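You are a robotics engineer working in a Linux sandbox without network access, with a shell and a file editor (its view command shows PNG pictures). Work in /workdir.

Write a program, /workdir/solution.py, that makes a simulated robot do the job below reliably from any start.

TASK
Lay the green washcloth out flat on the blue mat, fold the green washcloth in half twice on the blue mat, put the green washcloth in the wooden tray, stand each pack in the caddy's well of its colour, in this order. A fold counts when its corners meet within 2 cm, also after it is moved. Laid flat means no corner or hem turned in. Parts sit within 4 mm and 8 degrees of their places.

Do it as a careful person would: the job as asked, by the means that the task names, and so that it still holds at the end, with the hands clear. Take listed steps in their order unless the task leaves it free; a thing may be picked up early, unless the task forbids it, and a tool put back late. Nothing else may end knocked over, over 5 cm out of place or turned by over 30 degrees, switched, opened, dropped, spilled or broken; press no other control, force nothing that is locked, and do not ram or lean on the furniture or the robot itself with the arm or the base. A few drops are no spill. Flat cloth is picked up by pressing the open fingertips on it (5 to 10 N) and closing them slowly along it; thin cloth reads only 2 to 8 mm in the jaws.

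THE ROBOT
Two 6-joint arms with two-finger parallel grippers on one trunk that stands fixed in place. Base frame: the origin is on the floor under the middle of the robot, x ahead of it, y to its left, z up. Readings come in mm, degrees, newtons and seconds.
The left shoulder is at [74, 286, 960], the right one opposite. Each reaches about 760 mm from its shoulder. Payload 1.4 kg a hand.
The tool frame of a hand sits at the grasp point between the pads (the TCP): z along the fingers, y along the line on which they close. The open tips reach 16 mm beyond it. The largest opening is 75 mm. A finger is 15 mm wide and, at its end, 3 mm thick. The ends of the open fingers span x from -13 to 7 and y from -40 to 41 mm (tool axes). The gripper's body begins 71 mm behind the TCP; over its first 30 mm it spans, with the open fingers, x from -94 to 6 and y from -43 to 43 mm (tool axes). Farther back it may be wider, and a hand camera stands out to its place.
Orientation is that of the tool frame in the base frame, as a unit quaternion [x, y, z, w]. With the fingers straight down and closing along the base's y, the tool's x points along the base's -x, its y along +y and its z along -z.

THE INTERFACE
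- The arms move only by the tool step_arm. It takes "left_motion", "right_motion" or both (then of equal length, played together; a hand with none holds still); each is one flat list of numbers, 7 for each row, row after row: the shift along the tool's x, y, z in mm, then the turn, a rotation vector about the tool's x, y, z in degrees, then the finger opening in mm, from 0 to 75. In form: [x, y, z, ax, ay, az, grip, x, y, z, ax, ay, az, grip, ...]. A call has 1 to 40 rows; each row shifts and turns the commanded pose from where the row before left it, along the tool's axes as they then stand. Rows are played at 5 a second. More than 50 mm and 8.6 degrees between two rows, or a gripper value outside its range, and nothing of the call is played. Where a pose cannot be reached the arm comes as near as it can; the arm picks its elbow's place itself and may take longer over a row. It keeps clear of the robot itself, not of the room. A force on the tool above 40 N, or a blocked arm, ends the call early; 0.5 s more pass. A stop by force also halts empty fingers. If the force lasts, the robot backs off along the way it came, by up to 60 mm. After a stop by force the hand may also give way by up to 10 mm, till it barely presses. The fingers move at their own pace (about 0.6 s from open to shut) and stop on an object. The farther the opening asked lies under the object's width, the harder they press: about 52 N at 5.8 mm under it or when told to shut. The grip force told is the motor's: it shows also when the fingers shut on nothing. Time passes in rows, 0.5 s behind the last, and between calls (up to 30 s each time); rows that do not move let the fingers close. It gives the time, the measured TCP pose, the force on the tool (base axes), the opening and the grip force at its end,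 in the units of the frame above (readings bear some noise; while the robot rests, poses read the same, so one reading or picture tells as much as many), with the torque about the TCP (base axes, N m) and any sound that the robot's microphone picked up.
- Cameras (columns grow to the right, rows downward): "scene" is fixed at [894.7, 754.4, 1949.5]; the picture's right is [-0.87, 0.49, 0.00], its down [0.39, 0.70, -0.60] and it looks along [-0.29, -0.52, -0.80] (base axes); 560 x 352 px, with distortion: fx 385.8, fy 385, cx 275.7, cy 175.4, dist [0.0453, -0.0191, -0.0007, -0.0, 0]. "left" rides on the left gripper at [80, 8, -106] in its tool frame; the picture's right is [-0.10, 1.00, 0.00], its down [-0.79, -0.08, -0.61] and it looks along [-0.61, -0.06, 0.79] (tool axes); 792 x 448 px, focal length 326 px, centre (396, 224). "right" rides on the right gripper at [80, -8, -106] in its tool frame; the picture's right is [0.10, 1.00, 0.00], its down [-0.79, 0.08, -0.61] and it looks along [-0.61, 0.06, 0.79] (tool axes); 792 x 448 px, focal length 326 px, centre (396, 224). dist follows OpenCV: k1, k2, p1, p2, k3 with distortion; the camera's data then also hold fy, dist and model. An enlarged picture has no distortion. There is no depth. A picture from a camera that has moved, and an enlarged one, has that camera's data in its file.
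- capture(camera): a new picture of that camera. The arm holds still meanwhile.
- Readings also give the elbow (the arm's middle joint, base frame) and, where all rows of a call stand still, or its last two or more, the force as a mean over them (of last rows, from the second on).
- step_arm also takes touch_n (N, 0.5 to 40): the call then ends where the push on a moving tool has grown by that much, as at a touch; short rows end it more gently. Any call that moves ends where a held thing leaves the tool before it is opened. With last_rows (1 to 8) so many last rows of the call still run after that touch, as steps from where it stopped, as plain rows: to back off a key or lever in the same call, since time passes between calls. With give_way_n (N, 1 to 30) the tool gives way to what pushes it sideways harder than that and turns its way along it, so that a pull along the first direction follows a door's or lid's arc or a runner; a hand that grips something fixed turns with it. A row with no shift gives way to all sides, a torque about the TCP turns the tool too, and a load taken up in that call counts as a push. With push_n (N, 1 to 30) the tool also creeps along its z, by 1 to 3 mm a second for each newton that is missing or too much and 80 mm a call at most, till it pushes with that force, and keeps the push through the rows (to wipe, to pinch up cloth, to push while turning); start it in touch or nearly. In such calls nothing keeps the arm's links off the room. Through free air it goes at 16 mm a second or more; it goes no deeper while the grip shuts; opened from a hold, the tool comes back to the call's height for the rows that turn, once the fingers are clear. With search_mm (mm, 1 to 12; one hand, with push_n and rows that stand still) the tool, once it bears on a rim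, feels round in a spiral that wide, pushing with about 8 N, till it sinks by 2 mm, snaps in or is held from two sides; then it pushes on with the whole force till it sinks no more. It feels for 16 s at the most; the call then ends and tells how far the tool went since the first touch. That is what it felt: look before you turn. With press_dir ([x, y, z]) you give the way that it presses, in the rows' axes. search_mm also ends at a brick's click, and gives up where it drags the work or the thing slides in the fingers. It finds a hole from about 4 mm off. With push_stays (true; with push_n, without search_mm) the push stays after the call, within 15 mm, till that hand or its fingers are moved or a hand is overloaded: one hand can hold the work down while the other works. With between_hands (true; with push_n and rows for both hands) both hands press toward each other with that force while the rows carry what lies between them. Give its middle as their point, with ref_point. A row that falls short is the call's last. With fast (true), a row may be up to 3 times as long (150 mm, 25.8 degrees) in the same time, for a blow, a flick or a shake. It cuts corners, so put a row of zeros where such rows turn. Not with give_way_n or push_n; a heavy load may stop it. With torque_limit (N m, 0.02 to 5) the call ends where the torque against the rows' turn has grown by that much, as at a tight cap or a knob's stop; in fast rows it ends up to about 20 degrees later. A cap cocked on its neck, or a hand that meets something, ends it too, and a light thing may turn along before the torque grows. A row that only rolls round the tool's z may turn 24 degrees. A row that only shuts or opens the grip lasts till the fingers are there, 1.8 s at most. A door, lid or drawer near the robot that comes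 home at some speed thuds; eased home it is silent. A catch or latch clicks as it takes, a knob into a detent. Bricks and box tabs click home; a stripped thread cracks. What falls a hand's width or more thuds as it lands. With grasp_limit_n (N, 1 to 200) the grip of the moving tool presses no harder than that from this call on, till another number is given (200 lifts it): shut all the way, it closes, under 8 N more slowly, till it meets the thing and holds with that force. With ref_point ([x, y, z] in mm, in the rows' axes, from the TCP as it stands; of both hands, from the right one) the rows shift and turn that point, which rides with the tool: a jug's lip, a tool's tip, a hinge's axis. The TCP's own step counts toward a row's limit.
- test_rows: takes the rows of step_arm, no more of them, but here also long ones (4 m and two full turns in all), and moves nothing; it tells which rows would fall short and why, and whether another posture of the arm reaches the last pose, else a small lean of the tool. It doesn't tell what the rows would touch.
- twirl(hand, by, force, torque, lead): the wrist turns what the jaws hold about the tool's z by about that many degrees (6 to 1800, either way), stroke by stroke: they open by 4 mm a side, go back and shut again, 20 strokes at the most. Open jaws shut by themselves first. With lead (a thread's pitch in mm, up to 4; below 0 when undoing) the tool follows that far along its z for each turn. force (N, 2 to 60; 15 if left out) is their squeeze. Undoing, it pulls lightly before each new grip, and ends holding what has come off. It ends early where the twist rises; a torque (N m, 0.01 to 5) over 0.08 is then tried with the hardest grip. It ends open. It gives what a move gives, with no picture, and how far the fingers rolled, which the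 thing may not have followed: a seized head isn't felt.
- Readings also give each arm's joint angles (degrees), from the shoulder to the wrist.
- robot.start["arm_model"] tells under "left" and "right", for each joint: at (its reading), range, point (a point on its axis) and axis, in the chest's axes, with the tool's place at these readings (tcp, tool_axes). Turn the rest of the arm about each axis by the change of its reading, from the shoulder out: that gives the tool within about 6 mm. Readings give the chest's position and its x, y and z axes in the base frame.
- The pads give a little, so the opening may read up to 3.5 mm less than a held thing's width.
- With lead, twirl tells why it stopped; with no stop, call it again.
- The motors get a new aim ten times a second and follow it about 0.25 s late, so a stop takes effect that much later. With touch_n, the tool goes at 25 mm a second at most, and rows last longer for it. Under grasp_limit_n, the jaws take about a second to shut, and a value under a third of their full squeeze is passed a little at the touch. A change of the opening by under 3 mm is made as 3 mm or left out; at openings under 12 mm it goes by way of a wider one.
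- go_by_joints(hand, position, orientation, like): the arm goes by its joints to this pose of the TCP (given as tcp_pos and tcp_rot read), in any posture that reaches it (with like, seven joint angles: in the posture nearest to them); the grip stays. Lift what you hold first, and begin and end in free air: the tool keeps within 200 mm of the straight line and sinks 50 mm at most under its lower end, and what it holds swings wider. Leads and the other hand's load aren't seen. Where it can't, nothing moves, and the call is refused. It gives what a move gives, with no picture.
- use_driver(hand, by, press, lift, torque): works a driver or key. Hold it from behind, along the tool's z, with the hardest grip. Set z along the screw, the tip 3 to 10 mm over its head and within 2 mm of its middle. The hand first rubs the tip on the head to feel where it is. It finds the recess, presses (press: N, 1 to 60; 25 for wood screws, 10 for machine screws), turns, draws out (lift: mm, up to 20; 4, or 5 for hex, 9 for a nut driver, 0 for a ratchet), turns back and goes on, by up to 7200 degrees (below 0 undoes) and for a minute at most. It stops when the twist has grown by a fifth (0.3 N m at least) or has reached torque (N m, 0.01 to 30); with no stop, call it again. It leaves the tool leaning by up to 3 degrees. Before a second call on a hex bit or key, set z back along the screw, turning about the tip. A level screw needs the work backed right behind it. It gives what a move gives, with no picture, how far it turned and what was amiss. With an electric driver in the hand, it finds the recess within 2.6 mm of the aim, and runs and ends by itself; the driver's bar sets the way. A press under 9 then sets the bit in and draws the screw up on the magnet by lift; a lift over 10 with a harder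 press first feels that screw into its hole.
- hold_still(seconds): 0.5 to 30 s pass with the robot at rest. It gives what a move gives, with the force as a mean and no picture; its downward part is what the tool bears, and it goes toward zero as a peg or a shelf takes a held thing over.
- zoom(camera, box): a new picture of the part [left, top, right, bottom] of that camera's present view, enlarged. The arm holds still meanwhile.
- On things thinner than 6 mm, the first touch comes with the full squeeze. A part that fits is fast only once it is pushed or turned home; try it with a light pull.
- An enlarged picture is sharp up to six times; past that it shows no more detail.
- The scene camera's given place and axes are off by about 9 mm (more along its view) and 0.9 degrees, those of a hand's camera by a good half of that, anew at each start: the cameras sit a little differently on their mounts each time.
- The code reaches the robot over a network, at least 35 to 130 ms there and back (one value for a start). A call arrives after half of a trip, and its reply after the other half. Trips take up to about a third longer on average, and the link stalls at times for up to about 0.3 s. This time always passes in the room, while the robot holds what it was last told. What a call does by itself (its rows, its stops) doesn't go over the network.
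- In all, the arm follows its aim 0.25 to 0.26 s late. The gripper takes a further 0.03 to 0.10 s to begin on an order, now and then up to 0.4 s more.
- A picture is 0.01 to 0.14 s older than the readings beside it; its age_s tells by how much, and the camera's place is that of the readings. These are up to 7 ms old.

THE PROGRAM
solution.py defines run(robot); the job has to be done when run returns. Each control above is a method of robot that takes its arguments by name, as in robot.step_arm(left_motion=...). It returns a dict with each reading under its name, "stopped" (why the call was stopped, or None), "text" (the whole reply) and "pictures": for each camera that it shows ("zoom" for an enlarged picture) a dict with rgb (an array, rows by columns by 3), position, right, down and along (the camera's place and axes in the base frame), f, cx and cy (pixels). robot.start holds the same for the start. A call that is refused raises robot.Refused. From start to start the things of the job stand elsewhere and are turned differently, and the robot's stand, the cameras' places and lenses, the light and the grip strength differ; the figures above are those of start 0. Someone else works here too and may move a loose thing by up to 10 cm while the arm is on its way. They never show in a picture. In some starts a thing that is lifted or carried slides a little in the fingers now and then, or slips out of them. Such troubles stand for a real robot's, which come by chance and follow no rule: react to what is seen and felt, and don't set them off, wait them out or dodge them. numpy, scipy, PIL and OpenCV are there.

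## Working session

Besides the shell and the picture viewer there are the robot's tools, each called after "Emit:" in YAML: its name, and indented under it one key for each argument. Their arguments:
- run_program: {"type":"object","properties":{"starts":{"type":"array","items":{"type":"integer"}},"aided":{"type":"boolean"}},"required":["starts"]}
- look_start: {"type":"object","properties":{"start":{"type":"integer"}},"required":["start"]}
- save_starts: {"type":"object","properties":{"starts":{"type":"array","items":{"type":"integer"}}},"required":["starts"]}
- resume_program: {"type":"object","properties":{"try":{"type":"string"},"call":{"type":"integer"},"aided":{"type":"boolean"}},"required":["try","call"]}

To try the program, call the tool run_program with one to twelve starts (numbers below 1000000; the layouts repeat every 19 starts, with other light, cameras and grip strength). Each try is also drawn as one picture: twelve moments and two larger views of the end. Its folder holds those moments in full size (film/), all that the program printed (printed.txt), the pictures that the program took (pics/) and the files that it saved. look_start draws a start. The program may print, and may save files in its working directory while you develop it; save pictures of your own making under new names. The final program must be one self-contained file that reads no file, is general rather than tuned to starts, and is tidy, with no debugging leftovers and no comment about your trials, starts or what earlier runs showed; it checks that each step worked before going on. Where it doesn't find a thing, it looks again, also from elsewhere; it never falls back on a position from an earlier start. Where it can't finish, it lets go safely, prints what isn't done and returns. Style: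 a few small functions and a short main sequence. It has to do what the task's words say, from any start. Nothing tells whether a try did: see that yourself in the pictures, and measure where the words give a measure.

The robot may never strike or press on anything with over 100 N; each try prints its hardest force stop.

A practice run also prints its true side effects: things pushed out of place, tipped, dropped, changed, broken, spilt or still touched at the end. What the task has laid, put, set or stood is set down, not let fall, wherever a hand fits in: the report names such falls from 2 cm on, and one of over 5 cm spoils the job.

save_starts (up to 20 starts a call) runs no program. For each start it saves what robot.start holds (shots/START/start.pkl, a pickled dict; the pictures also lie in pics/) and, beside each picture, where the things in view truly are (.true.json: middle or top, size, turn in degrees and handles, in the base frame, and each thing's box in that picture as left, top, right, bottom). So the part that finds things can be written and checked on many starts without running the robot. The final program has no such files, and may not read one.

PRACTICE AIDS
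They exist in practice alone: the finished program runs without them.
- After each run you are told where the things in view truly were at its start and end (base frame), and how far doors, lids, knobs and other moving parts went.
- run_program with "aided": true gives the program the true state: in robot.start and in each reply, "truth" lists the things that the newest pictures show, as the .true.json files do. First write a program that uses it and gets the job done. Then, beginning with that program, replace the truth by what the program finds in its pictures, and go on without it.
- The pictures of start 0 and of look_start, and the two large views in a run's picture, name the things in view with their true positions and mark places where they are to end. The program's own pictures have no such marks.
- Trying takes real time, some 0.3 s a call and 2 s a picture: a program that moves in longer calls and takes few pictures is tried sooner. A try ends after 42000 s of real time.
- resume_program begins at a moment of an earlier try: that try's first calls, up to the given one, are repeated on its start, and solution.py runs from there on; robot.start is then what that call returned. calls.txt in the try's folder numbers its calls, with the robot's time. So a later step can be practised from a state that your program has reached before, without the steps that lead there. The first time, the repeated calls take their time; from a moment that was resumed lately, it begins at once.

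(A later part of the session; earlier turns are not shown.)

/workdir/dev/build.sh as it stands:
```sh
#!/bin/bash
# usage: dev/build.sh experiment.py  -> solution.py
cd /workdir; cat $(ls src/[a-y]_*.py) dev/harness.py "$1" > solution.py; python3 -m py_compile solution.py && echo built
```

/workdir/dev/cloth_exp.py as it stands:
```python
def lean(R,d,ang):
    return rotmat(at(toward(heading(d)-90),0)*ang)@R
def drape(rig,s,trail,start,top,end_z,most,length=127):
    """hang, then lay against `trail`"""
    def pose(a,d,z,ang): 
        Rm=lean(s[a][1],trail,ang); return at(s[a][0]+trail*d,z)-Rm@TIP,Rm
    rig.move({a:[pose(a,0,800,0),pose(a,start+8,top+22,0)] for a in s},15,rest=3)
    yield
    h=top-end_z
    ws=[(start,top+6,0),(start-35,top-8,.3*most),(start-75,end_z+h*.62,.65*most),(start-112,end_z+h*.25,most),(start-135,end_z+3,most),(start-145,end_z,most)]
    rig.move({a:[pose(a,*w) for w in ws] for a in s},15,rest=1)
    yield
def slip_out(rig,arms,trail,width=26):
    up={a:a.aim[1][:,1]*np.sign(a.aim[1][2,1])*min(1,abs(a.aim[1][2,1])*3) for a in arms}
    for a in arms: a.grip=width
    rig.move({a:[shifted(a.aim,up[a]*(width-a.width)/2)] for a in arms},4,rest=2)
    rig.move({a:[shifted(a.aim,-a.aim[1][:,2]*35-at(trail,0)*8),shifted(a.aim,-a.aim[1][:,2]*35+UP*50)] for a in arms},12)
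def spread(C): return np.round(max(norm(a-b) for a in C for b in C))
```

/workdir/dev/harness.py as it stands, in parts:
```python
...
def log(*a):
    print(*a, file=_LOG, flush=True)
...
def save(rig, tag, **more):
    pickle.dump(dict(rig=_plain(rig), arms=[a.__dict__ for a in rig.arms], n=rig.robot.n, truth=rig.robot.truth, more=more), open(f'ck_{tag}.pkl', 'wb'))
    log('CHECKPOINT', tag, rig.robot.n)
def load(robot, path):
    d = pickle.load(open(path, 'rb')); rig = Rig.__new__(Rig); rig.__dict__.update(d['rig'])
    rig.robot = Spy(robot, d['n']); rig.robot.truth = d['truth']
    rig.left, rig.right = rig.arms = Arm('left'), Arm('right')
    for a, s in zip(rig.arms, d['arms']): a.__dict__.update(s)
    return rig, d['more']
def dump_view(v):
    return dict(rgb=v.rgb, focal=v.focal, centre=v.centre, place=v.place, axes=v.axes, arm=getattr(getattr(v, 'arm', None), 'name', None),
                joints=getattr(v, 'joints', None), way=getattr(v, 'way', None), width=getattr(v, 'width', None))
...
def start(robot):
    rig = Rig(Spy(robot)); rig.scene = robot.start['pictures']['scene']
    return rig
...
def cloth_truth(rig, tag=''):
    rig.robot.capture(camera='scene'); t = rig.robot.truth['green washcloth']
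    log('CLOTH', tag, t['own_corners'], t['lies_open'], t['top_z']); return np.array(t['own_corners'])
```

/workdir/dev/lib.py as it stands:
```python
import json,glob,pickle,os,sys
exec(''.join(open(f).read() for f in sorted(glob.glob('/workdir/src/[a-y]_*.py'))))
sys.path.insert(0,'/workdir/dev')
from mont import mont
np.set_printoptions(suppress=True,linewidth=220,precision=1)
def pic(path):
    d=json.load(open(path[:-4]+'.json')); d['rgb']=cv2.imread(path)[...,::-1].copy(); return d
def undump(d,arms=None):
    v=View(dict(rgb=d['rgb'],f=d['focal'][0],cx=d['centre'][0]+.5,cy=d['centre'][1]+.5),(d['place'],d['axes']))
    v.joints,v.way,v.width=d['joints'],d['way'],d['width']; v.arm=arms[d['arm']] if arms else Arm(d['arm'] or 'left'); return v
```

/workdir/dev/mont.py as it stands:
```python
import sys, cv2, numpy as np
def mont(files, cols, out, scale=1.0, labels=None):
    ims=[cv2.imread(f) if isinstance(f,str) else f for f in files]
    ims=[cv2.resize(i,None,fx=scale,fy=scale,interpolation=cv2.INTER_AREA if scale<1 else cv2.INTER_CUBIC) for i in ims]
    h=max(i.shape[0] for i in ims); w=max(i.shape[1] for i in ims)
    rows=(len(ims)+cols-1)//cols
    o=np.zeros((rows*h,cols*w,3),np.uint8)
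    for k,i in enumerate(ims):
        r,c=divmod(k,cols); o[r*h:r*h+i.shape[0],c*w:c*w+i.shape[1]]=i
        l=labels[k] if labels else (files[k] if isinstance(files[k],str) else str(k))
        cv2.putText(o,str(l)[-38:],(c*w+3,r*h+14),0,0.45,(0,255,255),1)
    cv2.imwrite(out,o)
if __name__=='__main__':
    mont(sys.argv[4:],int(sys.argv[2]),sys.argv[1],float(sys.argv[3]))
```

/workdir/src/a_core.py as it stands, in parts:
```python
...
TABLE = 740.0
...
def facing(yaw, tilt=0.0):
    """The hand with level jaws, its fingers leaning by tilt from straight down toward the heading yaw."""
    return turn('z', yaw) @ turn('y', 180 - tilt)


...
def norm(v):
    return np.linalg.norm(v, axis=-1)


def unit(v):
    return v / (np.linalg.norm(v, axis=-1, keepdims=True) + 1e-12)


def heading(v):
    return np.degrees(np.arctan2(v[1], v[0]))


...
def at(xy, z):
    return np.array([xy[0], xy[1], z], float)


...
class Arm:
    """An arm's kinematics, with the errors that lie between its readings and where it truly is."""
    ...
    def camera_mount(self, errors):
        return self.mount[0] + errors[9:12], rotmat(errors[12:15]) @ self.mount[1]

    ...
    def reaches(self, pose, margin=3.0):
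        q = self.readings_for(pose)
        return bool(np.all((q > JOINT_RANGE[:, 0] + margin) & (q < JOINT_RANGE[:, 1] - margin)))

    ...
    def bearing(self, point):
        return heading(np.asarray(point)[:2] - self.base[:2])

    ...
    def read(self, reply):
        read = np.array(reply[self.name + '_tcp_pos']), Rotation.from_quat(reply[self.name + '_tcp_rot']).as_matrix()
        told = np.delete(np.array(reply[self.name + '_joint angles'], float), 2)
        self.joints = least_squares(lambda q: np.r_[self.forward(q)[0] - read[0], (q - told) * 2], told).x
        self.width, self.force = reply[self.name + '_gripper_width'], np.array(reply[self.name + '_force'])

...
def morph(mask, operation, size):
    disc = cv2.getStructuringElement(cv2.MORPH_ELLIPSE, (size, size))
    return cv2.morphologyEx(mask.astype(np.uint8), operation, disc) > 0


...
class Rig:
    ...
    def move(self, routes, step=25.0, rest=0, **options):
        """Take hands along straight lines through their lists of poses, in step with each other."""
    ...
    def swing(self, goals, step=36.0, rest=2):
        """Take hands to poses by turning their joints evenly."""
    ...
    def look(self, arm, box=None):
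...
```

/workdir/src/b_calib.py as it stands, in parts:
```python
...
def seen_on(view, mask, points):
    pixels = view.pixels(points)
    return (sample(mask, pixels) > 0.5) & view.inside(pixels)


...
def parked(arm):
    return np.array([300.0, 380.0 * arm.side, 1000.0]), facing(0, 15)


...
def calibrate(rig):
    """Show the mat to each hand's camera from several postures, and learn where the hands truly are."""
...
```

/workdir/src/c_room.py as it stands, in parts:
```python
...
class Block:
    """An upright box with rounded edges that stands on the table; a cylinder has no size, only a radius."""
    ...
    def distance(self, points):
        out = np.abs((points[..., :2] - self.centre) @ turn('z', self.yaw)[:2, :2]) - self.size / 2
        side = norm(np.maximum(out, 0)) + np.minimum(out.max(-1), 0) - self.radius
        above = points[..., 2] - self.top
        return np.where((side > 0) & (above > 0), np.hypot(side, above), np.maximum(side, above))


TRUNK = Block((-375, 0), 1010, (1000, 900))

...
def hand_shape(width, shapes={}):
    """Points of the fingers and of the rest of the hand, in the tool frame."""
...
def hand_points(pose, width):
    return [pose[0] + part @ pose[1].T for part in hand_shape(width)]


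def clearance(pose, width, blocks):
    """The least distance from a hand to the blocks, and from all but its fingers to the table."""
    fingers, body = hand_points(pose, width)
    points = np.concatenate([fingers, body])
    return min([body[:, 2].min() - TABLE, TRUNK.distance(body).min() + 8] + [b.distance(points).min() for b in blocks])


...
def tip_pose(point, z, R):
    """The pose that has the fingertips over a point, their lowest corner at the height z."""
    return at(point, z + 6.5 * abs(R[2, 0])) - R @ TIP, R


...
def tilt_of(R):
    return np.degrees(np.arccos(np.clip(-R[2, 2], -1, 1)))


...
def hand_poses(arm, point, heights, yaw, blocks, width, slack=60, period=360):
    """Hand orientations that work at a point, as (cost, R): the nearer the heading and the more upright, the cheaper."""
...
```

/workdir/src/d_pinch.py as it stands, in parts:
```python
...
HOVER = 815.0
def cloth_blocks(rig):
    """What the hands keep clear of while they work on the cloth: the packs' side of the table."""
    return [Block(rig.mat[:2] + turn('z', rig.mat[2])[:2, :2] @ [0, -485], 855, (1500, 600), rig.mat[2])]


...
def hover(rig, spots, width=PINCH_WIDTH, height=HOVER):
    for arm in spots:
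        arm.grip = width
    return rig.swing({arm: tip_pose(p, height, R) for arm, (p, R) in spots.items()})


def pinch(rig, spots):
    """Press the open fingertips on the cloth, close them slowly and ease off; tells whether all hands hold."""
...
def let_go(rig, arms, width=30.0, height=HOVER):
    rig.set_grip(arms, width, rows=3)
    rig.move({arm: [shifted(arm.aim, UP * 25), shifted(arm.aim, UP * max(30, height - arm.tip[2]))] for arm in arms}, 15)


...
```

```bash
cd /workdir && D=$(ls -d runs/* | tail -1); cat > /tmp/b.py <<E
exec(open('/workdir/dev/lib.py').read())
import re,collections
out=pickle.load(open('$D/body.pkl','rb')); L=Arm('left')
print(collections.Counter(re.sub(r'[-\d.]+','#',o[6])[:110] for o in out))
T={}
for y,z,yaw,t,xs,k,txt in out:
    T[(y,z,yaw,t)]=(f"{xs[k-1]:.0f}"+('' if 'body' in txt else '?')) if k else f"<{xs[-1]:.0f}"
for z in (770,870,970,1070):
  for t in (0,25,50):
    print(z,t,' | '.join(' '.join(T.get((y,z,yaw,t),'-').rjust(4) for y in (-30,80,190,300,420)) for yaw in (-90,-45,0,45)))
E
python3 /tmp/b.py
```

```text
Counter({'every row is in reach': 83, "left hand would fall short: row #, #, #, #, #, #, #, #, # (row #: the arm would meet the robot's body; short b": 11, "left hand would fall short: row #, #, #, #, #, #, #, #, #, #, #, #, # (row #: the arm would meet the robot's b": 10, "left hand would fall short: row #, #, #, #, #, #, #, #, #, # (row #: the arm would meet the robot's body; shor": 9, "left hand would fall short: row #, #, #, #, #, #, #, # (row #: the arm would meet the robot's body; short by #": 9, 'left hand would fall short: row #, #, #, #, #, #, #, #, #, #, #, #, #, #, #, # (row #: the arm would meet the ': 8, "left hand would fall short: row #, #, #, #, #, # (row #: the arm would meet the robot's body; short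 by # mm an": 8, "left hand would fall short: row #, #, #, #, #, #, #, #, #, #, #, # (row #: the arm would meet the robot's body": 8, "left hand would fall short: row #, #, #, #, #, #, #, #, #, #, # (row #: the arm would meet the robot's body; s": 7, "left hand would fall short: row #, #, # (row #: the arm would meet the robot's body; short by # mm and # degre": 6, "left hand would fall short: row # (row #: the arm would meet the robot's body; short by # mm and # degrees; no": 6, "left hand would fall short: row #, #, #, # (row #: the arm would meet the robot's body; short by # mm and # de": 6, "left hand would fall short: row #, #, #, #, #, #, #, #, #, #, #, #, #, # (row #: the arm would meet the robot'": 5, "left hand would fall short: row #, #, #, #, # (row #: the arm would meet the robot's body; short by # mm and #": 5, 'left hand would fall short: row #, #, #, #, #, #, #, #, #, #, #, #, #, #, #, #, #, #, #, #, #, #, #, # (row #:': 4, "left hand would fall short: row #, #, #, #, #, #, # (row #: the arm would meet the robot's body; short by # mm": 3, "left hand would fall short: row #, # (row #: the arm would meet the robot's body; short by # mm and # degrees;": 3, 'left hand would fall short: row #, #, #, #, #, #, #, #, #, #, #, #, #, #, # (row #: the arm would meet the rob': 3, 'left hand would fall short: row #, #, #, #, #, #, #, #, #, #, #, #, #, #, #, #, #, #, # (row #: the arm would ': 2, 'left hand would fall short: row #, #, #, #, #, #, #, #, #, #, #, #, #, #, #, #, #, #, #, #, # (row #: the arm ': 1, 'left hand would fall short: row #, #, #, #, #, #, #, #, #, #, #, #, #, #, #, #, #, #, #, #, #, #, #, #, # (row': 1, 'left hand would fall short: row #, #, #, #, #, #, #, #, #, #, #, #, #, #, #, #, #, #, #, #, #, # (row #: the a': 1, 'left hand would fall short: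 row #, #, #, #, #, #, #, #, #, #, #, #, #, #, #, #, # (row #: the arm would meet t': 1})
770 0  220  220  220  220  220 |  200  200  200  200  200 |  160  160  170  190  160 |  200  200  200  200  170
770 25  220  220  220  220 <410 |  250  250  250  250  220 |  300  300  300  300  300 |  270  270  270  270  270
770 50  220  220  220 <380    - |  270  270 <300  270  230 |  310  310  310 <330  310 | <340 <290  280  280 <290
870 0  190  190  190  190 <220 |  190  190  180  180  180 |  160  160  160  210  160 |  190  180  180  180  160
870 25  190  190  190  190 <410 |  150  180  210  180  180 |  150  150  150  260  150 | <220  180  180  180  220
870 50  <70   90  190 <380    - |   90  170  200  180 <230 |  150  150  230  250  150 | <350 <290 <230  200  220
970 0  <70  <70  <70  160 <220 |  <70  <70  <70  150  <90 |   70  <70  <70 <130  <70 | <140 <100 <100  150  <70
970 25  <70  <70  <70 <210    - |  <70  <70  <70  140 <160 |  120  <70  <90  180  <90 |    - <180 <160 <140  <70
970 50  <70  <70  100    -    - |   80  <70  220 <200 <240 |  130  120 <150  270 <150 |    - <310 <230 <200  230
1070 0    -    -    -    -    - |    -    -    -    -    - |    -    -    -    -    - |    -    -    -    -    -
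1070 25  <70  <70    -    -    - |  <70  <70 <130 <250    - |    - <200 <190 <180 <190 |    -    -    - <250 <120
1070 50  <70  <70    -    -    - |   80  <70 <120 <240 <350 | <190 <180 <190 <160 <190 |    -    - <340 <240 <120
```

```bash
cd /workdir && cat > /tmp/b.py <<E
exec(open('/workdir/dev/lib.py').read())
out=pickle.load(open('runs/018_start16/body.pkl','rb')); L=Arm('left')
B=[Block((-350,0),865,(1000,1200)),Block((60,300),1030,radius=58)]
res=[]
for y,z,yaw,t,xs,k,txt in out:
    d=[min(b.distance(np.concatenate(hand_points((np.array([x,y,z],float),facing(yaw,t)),75))).min() for b in B) for x in xs]
    first=next((i for i,v in enumerate(d) if v<0),None)
    res.append((y,z,yaw,t,xs[k-1] if k else None,xs[first] if first is not None else None))
print('unsafe',[r for r in res if r[4] is not None and (r[5] is None or r[5]<r[4])])
print('too strict',[r for r in res if r[5] is not None and (r[4] is None or r[5]>r[4]+20)])
E
python3 /tmp/b.py
```

```text
unsafe [(-30, 770, -90, 0, np.float64(220.0), np.float64(210.0)), (-30, 770, -90, 25, np.float64(220.0), np.float64(210.0)), (-30, 770, -90, 50, np.float64(220.0), np.float64(210.0)), (-30, 770, -45, 0, np.float64(200.0), np.float64(190.0)), (-30, 770, 0, 0, np.float64(160.0), np.float64(150.0)), (-30, 770, 0, 25, np.float64(300.0), np.float64(290.0)), (-30, 770, 45, 0, np.float64(200.0), np.float64(190.0)), (-30, 770, 45, 25, np.float64(270.0), np.float64(260.0)), (-30, 870, -45, 0, np.float64(190.0), np.float64(180.0)), (-30, 870, 0, 0, np.float64(160.0), np.float64(150.0)), (-30, 870, 45, 0, np.float64(190.0), np.float64(180.0)), (-30, 970, -45, 50, np.float64(80.0), None), (-30, 970, 0, 0, np.float64(70.0), None), (-30, 970, 0, 25, np.float64(120.0), None), (-30, 970, 0, 50, np.float64(130.0), None), (-30, 1070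, -45, 50, np.float64(80.0), None), (80, 770, -90, 0, np.float64(220.0), np.float64(210.0)), (80, 770, -90, 25, np.float64(220.0), np.float64(210.0)), (80, 770, -90, 50, np.float64(220.0), np.float64(210.0)), (80, 770, -45, 0, np.float64(200.0), np.float64(190.0)), (80, 770, 0, 0, np.float64(160.0), np.float64(150.0)), (80, 770, 0, 25, np.float64(300.0), np.float64(290.0)), (80, 770, 45, 0, np.float64(200.0), np.float64(190.0)), (80, 770, 45, 25, np.float64(270.0), np.float64(260.0)), (80, 870, -45, 0, np.float64(190.0), np.float64(180.0)), (80, 870, 0, 0, np.float64(160.0), np.float64(150.0)), (80, 970, 0, 50, np.float64(120.0), None), (190, 770, -90, 0, np.float64(220.0), np.float64(210.0)), (190, 770, -90, 25, np.float64(220.0), np.float64(210.0)), (190, 770, -90, 50, np.float64(220.0), np.float64(210.0)), (190, 770, -45, 0, np.float64(200.0), np.float64(190.0)), (190, 770, 0, 0, np.float64(170.0), np.float64(150.0)), (190, 770, 0, 25, np.float64(300.0), np.float64(290.0)), (190, 770, 45, 0, np.float64(200.0), np.float64(190.0)), (190, 770, 45, 25, np.float64(270.0), np.float64(260.0)), (190, 870, 0, 0, np.float64(160.0), np.float64(150.0)), (300, 770, -90, 0, np.float64(220.0), np.float64(210.0)), (300, 770, -90, 25, np.float64(220.0), np.float64(210.0)), (300, 770, -45, 0, np.float64(200.0), np.float64(190.0)), (300, 770, 0, 25, np.float64(300.0), np.float64(290.0)), (300, 770, 45, 0, np.float64(200.0), np.float64(190.0)), (300, 770, 45, 25, np.float64(270.0), np.float64(260.0)), (420, 770, -90, 0, np.float64(220.0), None), (420, 770, -45, 0, np.float64(200.0), np.float64(190.0)), (420, 770, 0, 0, np.float64(160.0), np.float64(150.0)), (420, 770, 0, 25, np.float64(300.0), np.float64(290.0)), (420, 770, 45, 25, np.float64(270.0), np.float64(260.0)), (420, 870, 0, 0,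 np.float64(160.0), np.float64(150.0))]
too strict [(-30, 870, -90, 50, None, np.float64(190.0)), (-30, 870, -45, 25, np.float64(150.0), np.float64(180.0)), (-30, 870, -45, 50, np.float64(90.0), np.float64(260.0)), (-30, 870, 0, 50, np.float64(150.0), np.float64(290.0)), (80, 870, -90, 50, np.float64(90.0), np.float64(190.0)), (80, 870, -45, 50, np.float64(170.0), np.float64(260.0)), (80, 870, 0, 50, np.float64(150.0), np.float64(290.0)), (80, 970, -90, 50, None, np.float64(100.0)), (190, 870, -45, 50, np.float64(200.0), np.float64(260.0)), (190, 870, 0, 50, np.float64(230.0), np.float64(290.0)), (190, 870, 45, 50, None, np.float64(260.0)), (190, 970, -90, 25, None, np.float64(130.0)), (190, 970, -90, 50, np.float64(100.0), np.float64(160.0)), (190, 970, -45, 25, None, np.float64(210.0)), (190, 970, 0, 0, None, np.float64(90.0)), (190, 970, 0, 25, None, np.float64(120.0)), (190, 970, 0, 50, None, np.float64(160.0)), (190, 970, 45, 0, None, np.float64(110.0)), (300, 870, -45, 50, np.float64(180.0), np.float64(260.0)), (300, 870, 0, 50, np.float64(250.0), np.float64(290.0)), (300, 870, 45, 50, np.float64(200.0), np.float64(260.0)), (300, 970, -45, 25, np.float64(140.0), np.float64(180.0)), (300, 970, -45, 50, None, np.float64(210.0)), (300, 970, 0, 25, np.float64(180.0), np.float64(250.0)), (300, 970, 45, 25, None, np.float64(180.0)), (300, 970, 45, 50, None, np.float64(210.0)), (420, 770, -45, 25, np.float64(220.0), np.float64(260.0)), (420, 770, -45, 50, np.float64(230.0), np.float64(280.0)), (420, 870, -45, 50, None, np.float64(260.0)), (420, 870, 0, 50, np.float64(150.0), np.float64(290.0)), (420, 870, 45, 50, np.float64(220.0), np.float64(260.0)), (420, 970, -45, 0, None, np.float64(100.0)), (420, 970, 45, 25, None, np.float64(210.0))]
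```

```bash
cd /workdir && python3 - <<'E'
p='/workdir/src/c_room.py'; s=open(p).read()
s=s.replace("TRUNK = Block((-375, 0), 1010, (1000, 900))","TRUNK = [Block((-338, 0), 855, (1000, 1200)), Block((60, 300), 1010, radius=48), Block((60, -300), 1010, radius=48)]")
s=s.replace("return min([body[:, 2].min() - TABLE, TRUNK.distance(body).min() + 8] + [b.distance(points).min() for b in blocks])",
"return min([body[:, 2].min() - TABLE] + [b.distance(points).min() + 8 for b in TRUNK] + [b.distance(points).min() for b in blocks])")
open(p,'w').write(s)
E
cat > src/c_sight.py <<'E'
# ---------------------------------------------------------------- looking at the table

def hidden_by_hand(view):
    """The pixels that the camera's own hand may cover."""
    mask = np.zeros(view.rgb.shape[:2], np.uint8)
    if hasattr(view, 'arm'):
        place, axes = view.arm.camera_mount(view.arm.errors)
        fingers, body = hand_shape(view.width)
        for part in (*np.split(fingers, 2), body[body[:, 2] > -95]):
            local = (part - place) @ axes
            pixels = local[:, :2] / local[:, 2:] * view.focal + view.centre
            cv2.fillConvexPoly(mask, cv2.convexHull(pixels.astype(np.int32)), 1)
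    return morph(mask, cv2.MORPH_DILATE, 13)


def votes(views, is_thing, grid):
    """For each point, how many pictures show the thing there and how many show the point at all."""
    shown = [seen_on(view, ~hidden_by_hand(view), grid) for view in views]
    return sum(s & seen_on(view, is_thing(view), grid) for s, view in zip(shown, views)) + 0, sum(shown) + 0


def viewpoint(arm, point, yaw, distance=470.0):
    """A steep view of a point from a heading, with the point clear of the fingers; None if out of reach."""
    for tilt in range(0, 36, 5):
        R = facing(yaw, tilt)
        pose = point - facing(yaw, tilt + 22)[:, 2] * distance - R @ arm.mount[0], R
        if arm.reaches(pose, 5) and pose[0][0] > 190 and clearance(pose, 0, []) > 30:
            return pose
    return None


def viewpoints(arm, point, count, distance=470.0):
    """Views of a point from headings that lie far apart."""
    found = [viewpoint(arm, point, arm.bearing(point) + off, distance) for off in range(-90, 91, 15)]
    found = [pose for pose in found if pose and arm.side * pose[0][1] > -60]
    steepest = min([tilt_of(R) for _, R in found], default=0)
    found = [pose for pose in found if tilt_of(pose[1]) < steepest + 11]
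    picks = np.linspace(0, len(found) - 1, count) if count > 1 else [(len(found) - 1) / 2]
    return [found[k] for k in np.unique(np.round(picks).astype(int))] if found else []


def survey(rig, arm, point, count=2, distance=470.0):
    views, arm.grip = [], 0.0
    poses = viewpoints(arm, point, count, distance)
    if poses and norm(poses[-1][0] - arm.aim[0]) < norm(poses[0][0] - arm.aim[0]):
        poses.reverse()
    for pose in poses:
        rig.swing({arm: pose})
        views.append(rig.look(arm))
    return views


E
cat dev/cloth_exp.py > dev/e14.py; cat >> dev/e14.py <<'E'
def run(robot):
    rig=start(robot); L,R=rig.arms; T=rig.robot.truth; D={}
    calibrate(rig); rig.off=rig.mat[:2]-np.array(T['blue mat']['top'][:2]); m=rig.mat[:2]; bl=cloth_blocks(rig)
    save(rig,'cal')
    def keep(n,views):
        D[n]=dict(views=[dump_view(v) for v in views],truth=json.loads(json.dumps(T))); pickle.dump(dict(D=D,off=rig.off,mat=rig.mat,errors={a.name:a.errors for a in rig.arms}),open('data.pkl','wb'))
    import json
    c=np.array(T['green washcloth']['centre'][:2])+rig.off
    keep('heap',survey(rig,L,at(c,744),3))
    keep('tray',survey(rig,L,at(m+[170,325],780),2))
    rig.swing({L:parked(L)})
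    keep('packs',survey(rig,R,at(m+[-50,-345],780),4,430)+survey(rig,R,at(m+[60,-310],770),2,300))
    rig.swing({R:parked(R)})
    C=np.array(T['green washcloth']['own_corners'])[:,:2]+rig.off
    inw=unit(c-C[2]); p=C[2]+22*inw
    s={L:(p,hand_poses(L,p,[HOVER,735],heading(inw),bl,50,period=180)[0][1])}; hover(rig,s); keep('hover',[rig.look(L)]); log('pinch',pinch(rig,s),L.width)
    q=np.array([np.clip(m[0]-10,470,550),np.clip(m[1]-60,-110,-30)])
    rig.move({L:[tip_pose(p,768,s[L][1]),tip_pose(q,768,s[L][1]),tip_pose(q,752,s[L][1])]},rest=1); let_go(rig,[L])
    c=q+unit(p-q)*140
    V=survey(rig,L,at(c,744),2); rig.swing({L:parked(L)}); V+=survey(rig,R,at(c,744),1); rig.swing({R:parked(R)}); cloth_truth(rig); keep('dragged',V)
    save(rig,'dragged')
E
dev/build.sh dev/e14.py
```

```text
built
```

Emit:
run_program:
  starts: [0,1,6,9,11,12,3]
  aided: true

```text
start 0: the program ran to its end; ended at 123 s after 73 calls; force stops 0; side effects: none; picture: runs/019_start0/film.png
truly, at the start (base frame, mm): green washcloth middle [509.0, 242.0, 756.0], its own corners [[581.0, 235.0, 762.0], [576.0, 175.0, 744.0], [522.0, 122.0, 750.0], [416.0, 325.0, 744.0]], 42% lying open; blue mat top [578.0, -100.0, 741.0], turned -90.0 degrees; towel basket top [782.0, 207.0, 745.0], turned -103.0 degrees; baby shampoo bottle middle [371.0, -461.0, 795.0], turned 174.0 degrees; hair rinse bottle middle [669.0, -570.0, 790.0], turned -144.0 degrees; curl spray can middle [480.0, -338.0, 792.0], turned 32.0 degrees; hair butter jar middle [407.0, -554.0, 767.0], turned -141.0 degrees; scalp oil bottle middle [413.0, -333.0, 775.0], turned -147.0 degrees; hair foam bottle middle [460.0, -412.0, 782.0], turned -41.0 degrees
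truly, at the end (base frame, mm): green washcloth middle [524.0, 51.0, 747.0], its own corners [[514.0, 234.0, 744.0], [662.0, 33.0, 745.0], [556.0, -130.0, 755.0], [362.0, 29.0, 745.0]], 83% lying open; blue mat top [578.0, -100.0, 741.0], turned -90.0 degrees; towel basket top [782.0, 207.0, 745.0], turned -103.0 degrees; baby shampoo bottle middle [371.0, -461.0, 795.0], turned 174.0 degrees; hair rinse bottle middle [669.0, -570.0, 790.0], turned -144.0 degrees; curl spray can middle [480.0, -338.0, 792.0], turned 32.0 degrees; hair butter jar middle [407.0, -554.0, 767.0], turned -141.0 degrees; scalp oil bottle middle [413.0, -333.0, 775.0], turned -147.0 degrees; hair foam bottle middle [460.0, -412.0, 782.0], turned -41.0 degrees; yellow toddler t-shirt middle [597.0, 541.0, 760.0], its own corners (two of the hem, then the upper outer ends) [[552.0, 563.0, 741.0], [584.0, 559.0, 742.0], [535.0, 572.0, 743.0], [627.0, 488.0, 741.0]], the middle of its top edge [604.0, 611.0, 742.0], 28% lying open; white hair wash caddy middle [638.0, -410.0, 755.0], turned -90.0 degrees

start 1: the program ran to its end; ended at 120 s after 70 calls; force stops 0; side effects: none; picture: runs/019_start1/film.png
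truly, at the start (base frame, mm): green washcloth middle [315.0, 285.0, 755.0], its own corners [[396.0, 279.0, 746.0], [376.0, 213.0, 746.0], [237.0, 152.0, 743.0], [226.0, 402.0, 743.0]], 51% lying open; blue mat top [428.0, -50.0, 741.0], turned -90.0 degrees; towel basket top [619.0, 265.0, 745.0], turned -101.0 degrees; baby shampoo bottle middle [342.0, -408.0, 795.0], turned 54.0 degrees; hair rinse bottle middle [486.0, -530.0, 790.0], turned -167.0 degrees; curl spray can middle [360.0, -256.0, 792.0], turned 46.0 degrees; hair butter jar middle [401.0, -521.0, 767.0], turned -141.0 degrees; scalp oil bottle middle [380.0, -339.0, 775.0], turned 165.0 degrees; hair foam bottle middle [241.0, -537.0, 782.0], turned -132.0 degrees; white hair wash caddy middle [488.0, -360.0, 755.0], turned -90.0 degrees; wooden tray middle [619.0, 265.0, 760.0], turned -101.0 degrees
truly, at the end (base frame, mm): green washcloth middle [315.0, 285.0, 755.0], its own corners [[396.0, 279.0, 746.0], [376.0, 213.0, 746.0], [237.0, 152.0, 743.0], [226.0, 402.0, 743.0]], 51% lying open; blue mat top [428.0, -50.0, 741.0], turned -90.0 degrees; towel basket top [619.0, 265.0, 745.0], turned -101.0 degrees; baby shampoo bottle middle [342.0, -408.0, 795.0], turned 54.0 degrees; hair rinse bottle middle [486.0, -530.0, 790.0], turned -167.0 degrees; curl spray can middle [360.0, -256.0, 792.0], turned 46.0 degrees; hair butter jar middle [401.0, -521.0, 767.0], turned -141.0 degrees; scalp oil bottle middle [380.0, -339.0, 775.0], turned 165.0 degrees; hair foam bottle middle [241.0, -537.0, 782.0], turned -132.0 degrees; white hair wash caddy middle [488.0, -360.0, 755.0], turned -90.0 degrees; yellow toddler t-shirt middle [447.0, 592.0, 760.0], its own corners (two of the hem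, then the upper outer ends) [[402.0, 613.0, 741.0], [434.0, 609.0, 742.0], [385.0, 622.0, 743.0], [477.0, 538.0, 741.0]], the middle of its top edge [454.0, 661.0, 742.0], 28% lying open; wooden tray middle [619.0, 265.0, 760.0], turned -101.0 degrees

start 6: the program ran to its end; ended at 128 s after 76 calls; force stops 0; side effects: none; picture: runs/019_start6/film.png
truly, at the start (base frame, mm): green washcloth middle [443.0, 364.0, 758.0], its own corners [[514.0, 386.0, 766.0], [520.0, 307.0, 743.0], [511.0, 275.0, 747.0], [333.0, 421.0, 763.0]], 36% lying open; blue mat top [528.0, 0.0, 741.0], turned -90.0 degrees; towel basket top [672.0, 320.0, 745.0], turned -95.0 degrees; baby shampoo bottle middle [361.0, -239.0, 795.0], turned -172.0 degrees; hair rinse bottle middle [416.0, -341.0, 790.0], turned 156.0 degrees; curl spray can middle [398.0, -420.0, 792.0], turned 79.0 degrees; hair butter jar middle [459.0, -262.0, 767.0], turned -33.0 degrees; scalp oil bottle middle [352.0, -480.0, 775.0], turned -24.0 degrees; hair foam bottle middle [563.0, -464.0, 782.0], turned -120.0 degrees; white hair wash caddy middle [588.0, -310.0, 755.0], turned -90.0 degrees
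truly, at the end (base frame, mm): green washcloth middle [488.0, 49.0, 754.0], its own corners [[581.0, 186.0, 744.0], [543.0, -64.0, 745.0], [530.0, -78.0, 772.0], [385.0, 119.0, 782.0]], 55% lying open; blue mat top [528.0, 0.0, 741.0], turned -90.0 degrees; towel basket top [672.0, 320.0, 745.0], turned -95.0 degrees; baby shampoo bottle middle [361.0, -239.0, 795.0], turned -172.0 degrees; hair rinse bottle middle [416.0, -341.0, 790.0], turned 156.0 degrees; curl spray can middle [398.0, -420.0, 792.0], turned 79.0 degrees; hair butter jar middle [459.0, -262.0, 767.0], turned -33.0 degrees; scalp oil bottle middle [352.0, -480.0, 775.0], turned -24.0 degrees; hair foam bottle middle [563.0, -464.0, 782.0], turned -120.0 degrees; white hair wash caddy middle [588.0, -310.0, 755.0], turned -90.0 degrees; yellow toddler t-shirt middle [547.0, 641.0, 760.0], its own corners (two of the hem, then the upper outer ends) [[502.0, 663.0, 741.0], [534.0, 659.0, 742.0], [485.0, 672.0, 743.0], [577.0, 588.0, 741.0]], the middle of its top edge [554.0, 711.0, 742.0], 28% lying open

start 9: the program crashed; ended at 14 s after 8 calls; force stops 0; side effects: none; picture: runs/019_start9/film.png
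truly, at the start (base frame, mm): green washcloth middle [489.0, 192.0, 754.0], its own corners [[566.0, 170.0, 747.0], [550.0, 104.0, 743.0], [408.0, 71.0, 743.0], [411.0, 319.0, 744.0]], 52% lying open; blue mat top [578.0, -150.0, 741.0], turned -90.0 degrees; towel basket top [755.0, 177.0, 745.0], turned -114.0 degrees; baby shampoo bottle middle [409.0, -637.0, 795.0], turned 147.0 degrees; hair rinse bottle middle [527.0, -533.0, 790.0], turned -137.0 degrees; curl spray can middle [450.0, -504.0, 792.0], turned -86.0 degrees; hair butter jar middle [479.0, -626.0, 767.0], turned -103.0 degrees; scalp oil bottle middle [505.0, -476.0, 775.0], turned 17.0 degrees; hair foam bottle middle [430.0, -416.0, 782.0], turned 100.0 degrees
truly, at the end (base frame, mm): green washcloth middle [489.0, 192.0, 754.0], its own corners [[566.0, 170.0, 747.0], [550.0, 104.0, 743.0], [408.0, 71.0, 743.0], [411.0, 319.0, 744.0]], 52% lying open; blue mat top [578.0, -150.0, 741.0], turned -90.0 degrees; towel basket top [755.0, 177.0, 745.0], turned -114.0 degrees; baby shampoo bottle middle [409.0, -637.0, 795.0], turned 147.0 degrees; hair rinse bottle middle [527.0, -533.0, 790.0], turned -137.0 degrees; curl spray can middle [450.0, -504.0, 792.0], turned -86.0 degrees; hair butter jar middle [479.0, -626.0, 767.0], turned -103.0 degrees; scalp oil bottle middle [505.0, -476.0, 775.0], turned 17.0 degrees; hair foam bottle middle [430.0, -416.0, 782.0], turned 100.0 degrees; white hair wash caddy middle [638.0, -460.0, 755.0], turned -90.0 degrees
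Traceback (most recent call last):
  File "solution.py", line 831, in run
    calibrate(rig); rig.off=rig.mat[:2]-np.array(T['blue mat']['top'][:2]); m=rig.mat[:2]; bl=cloth_blocks(rig)
    ~~~~~~~~~^^^^^
  File "solution.py", line 552, in calibrate
    rig.swing({arm: pose_to_see(arm, middle - [40, 0, 0], yaw * arm.side, height, -10, 33)})
    ~~~~~~~~~^^^^^^^^^^^^^^^^^^^^^^^^^^^^^^^^^^^^^^^^^^^^^^^^^^^^^^^^^^^^^^^^^^^^^^^^^^^^^^^
  File "solution.py", line 335, in swing
    ends = {arm: (arm.readings_for(arm.aim), arm.readings_for(arm.leaned(pose))) for arm, pose in goals.items()}
                                                              ~~~~~~~~~~^^^^^^
  File "solution.py", line 171, in leaned
    tip = pose[0] + pose[1] @ TIP
          ~~~~^^^
TypeError: 'NoneType' object is not subscriptable

start 11: the program ran to its end; ended at 135 s after 66 calls; force stops 0; side effects: none; picture: runs/019_start11/film.png
truly, at the start (base frame, mm): green washcloth middle [273.0, 245.0, 755.0], its own corners [[352.0, 245.0, 765.0], [342.0, 172.0, 744.0], [268.0, 121.0, 743.0], [169.0, 332.0, 744.0]], 46% lying open; blue mat top [378.0, -100.0, 741.0], turned -90.0 degrees; towel basket top [571.0, 219.0, 745.0], turned -102.0 degrees; baby shampoo bottle middle [293.0, -402.0, 795.0], turned 88.0 degrees; hair rinse bottle middle [292.0, -465.0, 790.0], turned -168.0 degrees; curl spray can middle [318.0, -345.0, 792.0], turned -112.0 degrees; hair butter jar middle [207.0, -574.0, 767.0], turned 100.0 degrees; scalp oil bottle middle [235.0, -340.0, 775.0], turned 159.0 degrees; hair foam bottle middle [235.0, -467.0, 782.0], turned 87.0 degrees; white hair wash caddy middle [438.0, -410.0, 755.0], turned -90.0 degrees; wooden tray middle [571.0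, 219.0, 760.0], turned -102.0 degrees
truly, at the end (base frame, mm): green washcloth middle [396.0, 25.0, 748.0], its own corners [[314.0, 186.0, 744.0], [473.0, 101.0, 746.0], [505.0, -126.0, 757.0], [262.0, -63.0, 745.0]], 76% lying open; blue mat top [378.0, -100.0, 741.0], turned -90.0 degrees; towel basket top [571.0, 219.0, 745.0], turned -102.0 degrees; baby shampoo bottle middle [293.0, -402.0, 795.0], turned 88.0 degrees; hair rinse bottle middle [292.0, -465.0, 790.0], turned -168.0 degrees; curl spray can middle [318.0, -345.0, 792.0], turned -112.0 degrees; hair butter jar middle [207.0, -574.0, 767.0], turned 100.0 degrees; scalp oil bottle middle [235.0, -340.0, 775.0], turned 159.0 degrees; hair foam bottle middle [235.0, -467.0, 782.0], turned 87.0 degrees; white hair wash caddy middle [438.0, -410.0, 755.0], turned -90.0 degrees; yellow toddler t-shirt middle [397.0, 542.0, 760.0], its own corners (two of the hem, then the upper outer ends) [[352.0, 563.0, 741.0], [384.0, 559.0, 742.0], [335.0, 572.0, 743.0], [427.0, 488.0, 741.0]], the middle of its top edge [404.0, 611.0, 742.0], 28% lying open; wooden tray middle [571.0, 219.0, 760.0], turned -102.0 degrees

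start 12: the program ran to its end; ended at 127 s after 75 calls; force stops 0; side effects: none; picture: runs/019_start12/film.png
truly, at the start (base frame, mm): green washcloth middle [384.0, 308.0, 757.0], its own corners [[472.0, 336.0, 752.0], [465.0, 249.0, 743.0], [446.0, 216.0, 756.0], [267.0, 372.0, 749.0]], 40% lying open; blue mat top [478.0, -50.0, 741.0], turned -90.0 degrees; towel basket top [685.0, 274.0, 745.0], turned -113.0 degrees; baby shampoo bottle middle [338.0, -337.0, 795.0], turned -120.0 degrees; hair rinse bottle middle [298.0, -413.0, 790.0], turned 119.0 degrees; curl spray can middle [398.0, -412.0, 792.0], turned -117.0 degrees; hair butter jar middle [367.0, -525.0, 767.0], turned 151.0 degrees; scalp oil bottle middle [333.0, -276.0, 775.0], turned 106.0 degrees; hair foam bottle middle [527.0, -518.0, 782.0], turned 109.0 degrees; white hair wash caddy middle [538.0, -360.0, 755.0], turned -90.0 degrees
truly, at the end (base frame, mm): green washcloth middle [436.0, 39.0, 746.0], its own corners [[408.0, 222.0, 743.0], [584.0, 38.0, 747.0], [478.0, -139.0, 744.0], [274.0, 5.0, 744.0]], 89% lying open; blue mat top [478.0, -50.0, 741.0], turned -90.0 degrees; towel basket top [685.0, 274.0, 745.0], turned -113.0 degrees; baby shampoo bottle middle [338.0, -337.0, 795.0], turned -120.0 degrees; hair rinse bottle middle [298.0, -413.0, 790.0], turned 119.0 degrees; curl spray can middle [398.0, -412.0, 792.0], turned -117.0 degrees; hair butter jar middle [367.0, -525.0, 767.0], turned 151.0 degrees; scalp oil bottle middle [333.0, -276.0, 775.0], turned 106.0 degrees; hair foam bottle middle [527.0, -518.0, 782.0], turned 109.0 degrees; white hair wash caddy middle [538.0, -360.0, 755.0], turned -90.0 degrees; yellow toddler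 t-shirt middle [497.0, 592.0, 760.0], its own corners (two of the hem, then the upper outer ends) [[452.0, 613.0, 741.0], [484.0, 609.0, 742.0], [435.0, 622.0, 743.0], [527.0, 538.0, 741.0]], the middle of its top edge [504.0, 661.0, 742.0], 28% lying open

start 3: the program crashed; ended at 100 s after 65 calls; force stops 0; side effects: wash towel is still touched; picture: runs/019_start3/film.png
truly, at the start (base frame, mm): green washcloth middle [453.0, 415.0, 755.0], its own corners [[533.0, 416.0, 765.0], [523.0, 341.0, 743.0], [454.0, 293.0, 743.0], [347.0, 500.0, 744.0]], 46% lying open; blue mat top [528.0, 50.0, 741.0], turned -90.0 degrees; towel basket top [742.0, 369.0, 745.0], turned -102.0 degrees; baby shampoo bottle middle [441.0, -255.0, 795.0], turned -49.0 degrees; hair rinse bottle middle [472.0, -399.0, 790.0], turned 119.0 degrees; curl spray can middle [412.0, -330.0, 792.0], turned 169.0 degrees; hair butter jar middle [332.0, -356.0, 767.0], turned -20.0 degrees; scalp oil bottle middle [394.0, -392.0, 775.0], turned -177.0 degrees; hair foam bottle middle [351.0, -229.0, 782.0], turned 165.0 degrees; white hair wash caddy middle [588.0, -260.0, 755.0], turned -90.0 degrees
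truly, at the end (base frame, mm): green washcloth middle [454.0, 414.0, 756.0], its own corners [[533.0, 416.0, 765.0], [523.0, 341.0, 743.0], [459.0, 290.0, 765.0], [343.0, 492.0, 745.0]], 43% lying open; blue mat top [528.0, 50.0, 741.0], turned -90.0 degrees; towel basket top [742.0, 369.0, 745.0], turned -102.0 degrees; baby shampoo bottle middle [441.0, -255.0, 795.0], turned -49.0 degrees; hair rinse bottle middle [472.0, -399.0, 790.0], turned 119.0 degrees; curl spray can middle [412.0, -330.0, 792.0], turned 169.0 degrees; hair butter jar middle [332.0, -356.0, 767.0], turned -20.0 degrees; scalp oil bottle middle [394.0, -392.0, 775.0], turned -177.0 degrees; hair foam bottle middle [351.0, -229.0, 782.0], turned 165.0 degrees; wooden tray middle [742.0, 369.0, 760.0], turned -102.0 degrees; yellow toddler t-shirt middle [547.0, 691.0, 760.0], its own corners (two of the hem, then the upper outer ends) [[502.0, 713.0, 741.0], [534.0, 709.0, 742.0], [485.0, 722.0, 743.0], [577.0, 638.0, 741.0]], the middle of its top edge [554.0, 761.0, 742.0], 28% lying open; white hair wash caddy middle [588.0, -260.0, 755.0], turned -90.0 degrees
Traceback (most recent call last):
  File "solution.py", line 846, in run
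    rig.move({L:[tip_pose(p,768,s[L][1]),tip_pose(q,768,s[L][1]),tip_pose(q,752,s[L][1])]},rest=1); let_go(rig,[L])
    ~~~~~~~~^^^^^^^^^^^^^^^^^^^^^^^^^^^^^^^^^^^^^^^^^^^^^^^^^^^^^^^^^^^^^^^^^^^^^^^^^^^^^^^^^^^^^^
  File "solution.py", line 326, in move
    paths[arm] += [arm.readings_for(arm.leaned(between(last[arm], goal[arm], (k + 1) / count)))
                                    ~~~~~~~~~~^^^^^^^^^^^^^^^^^^^^^^^^^^^^^^^^^^^^^^^^^^^^^^^^
  File "solution.py", line 177, in leaned
    raise GiveUp(f'a place is out of the {self.name} hand\'s reach')
<run_path>.GiveUp: a place is out of the left hand's reach
```

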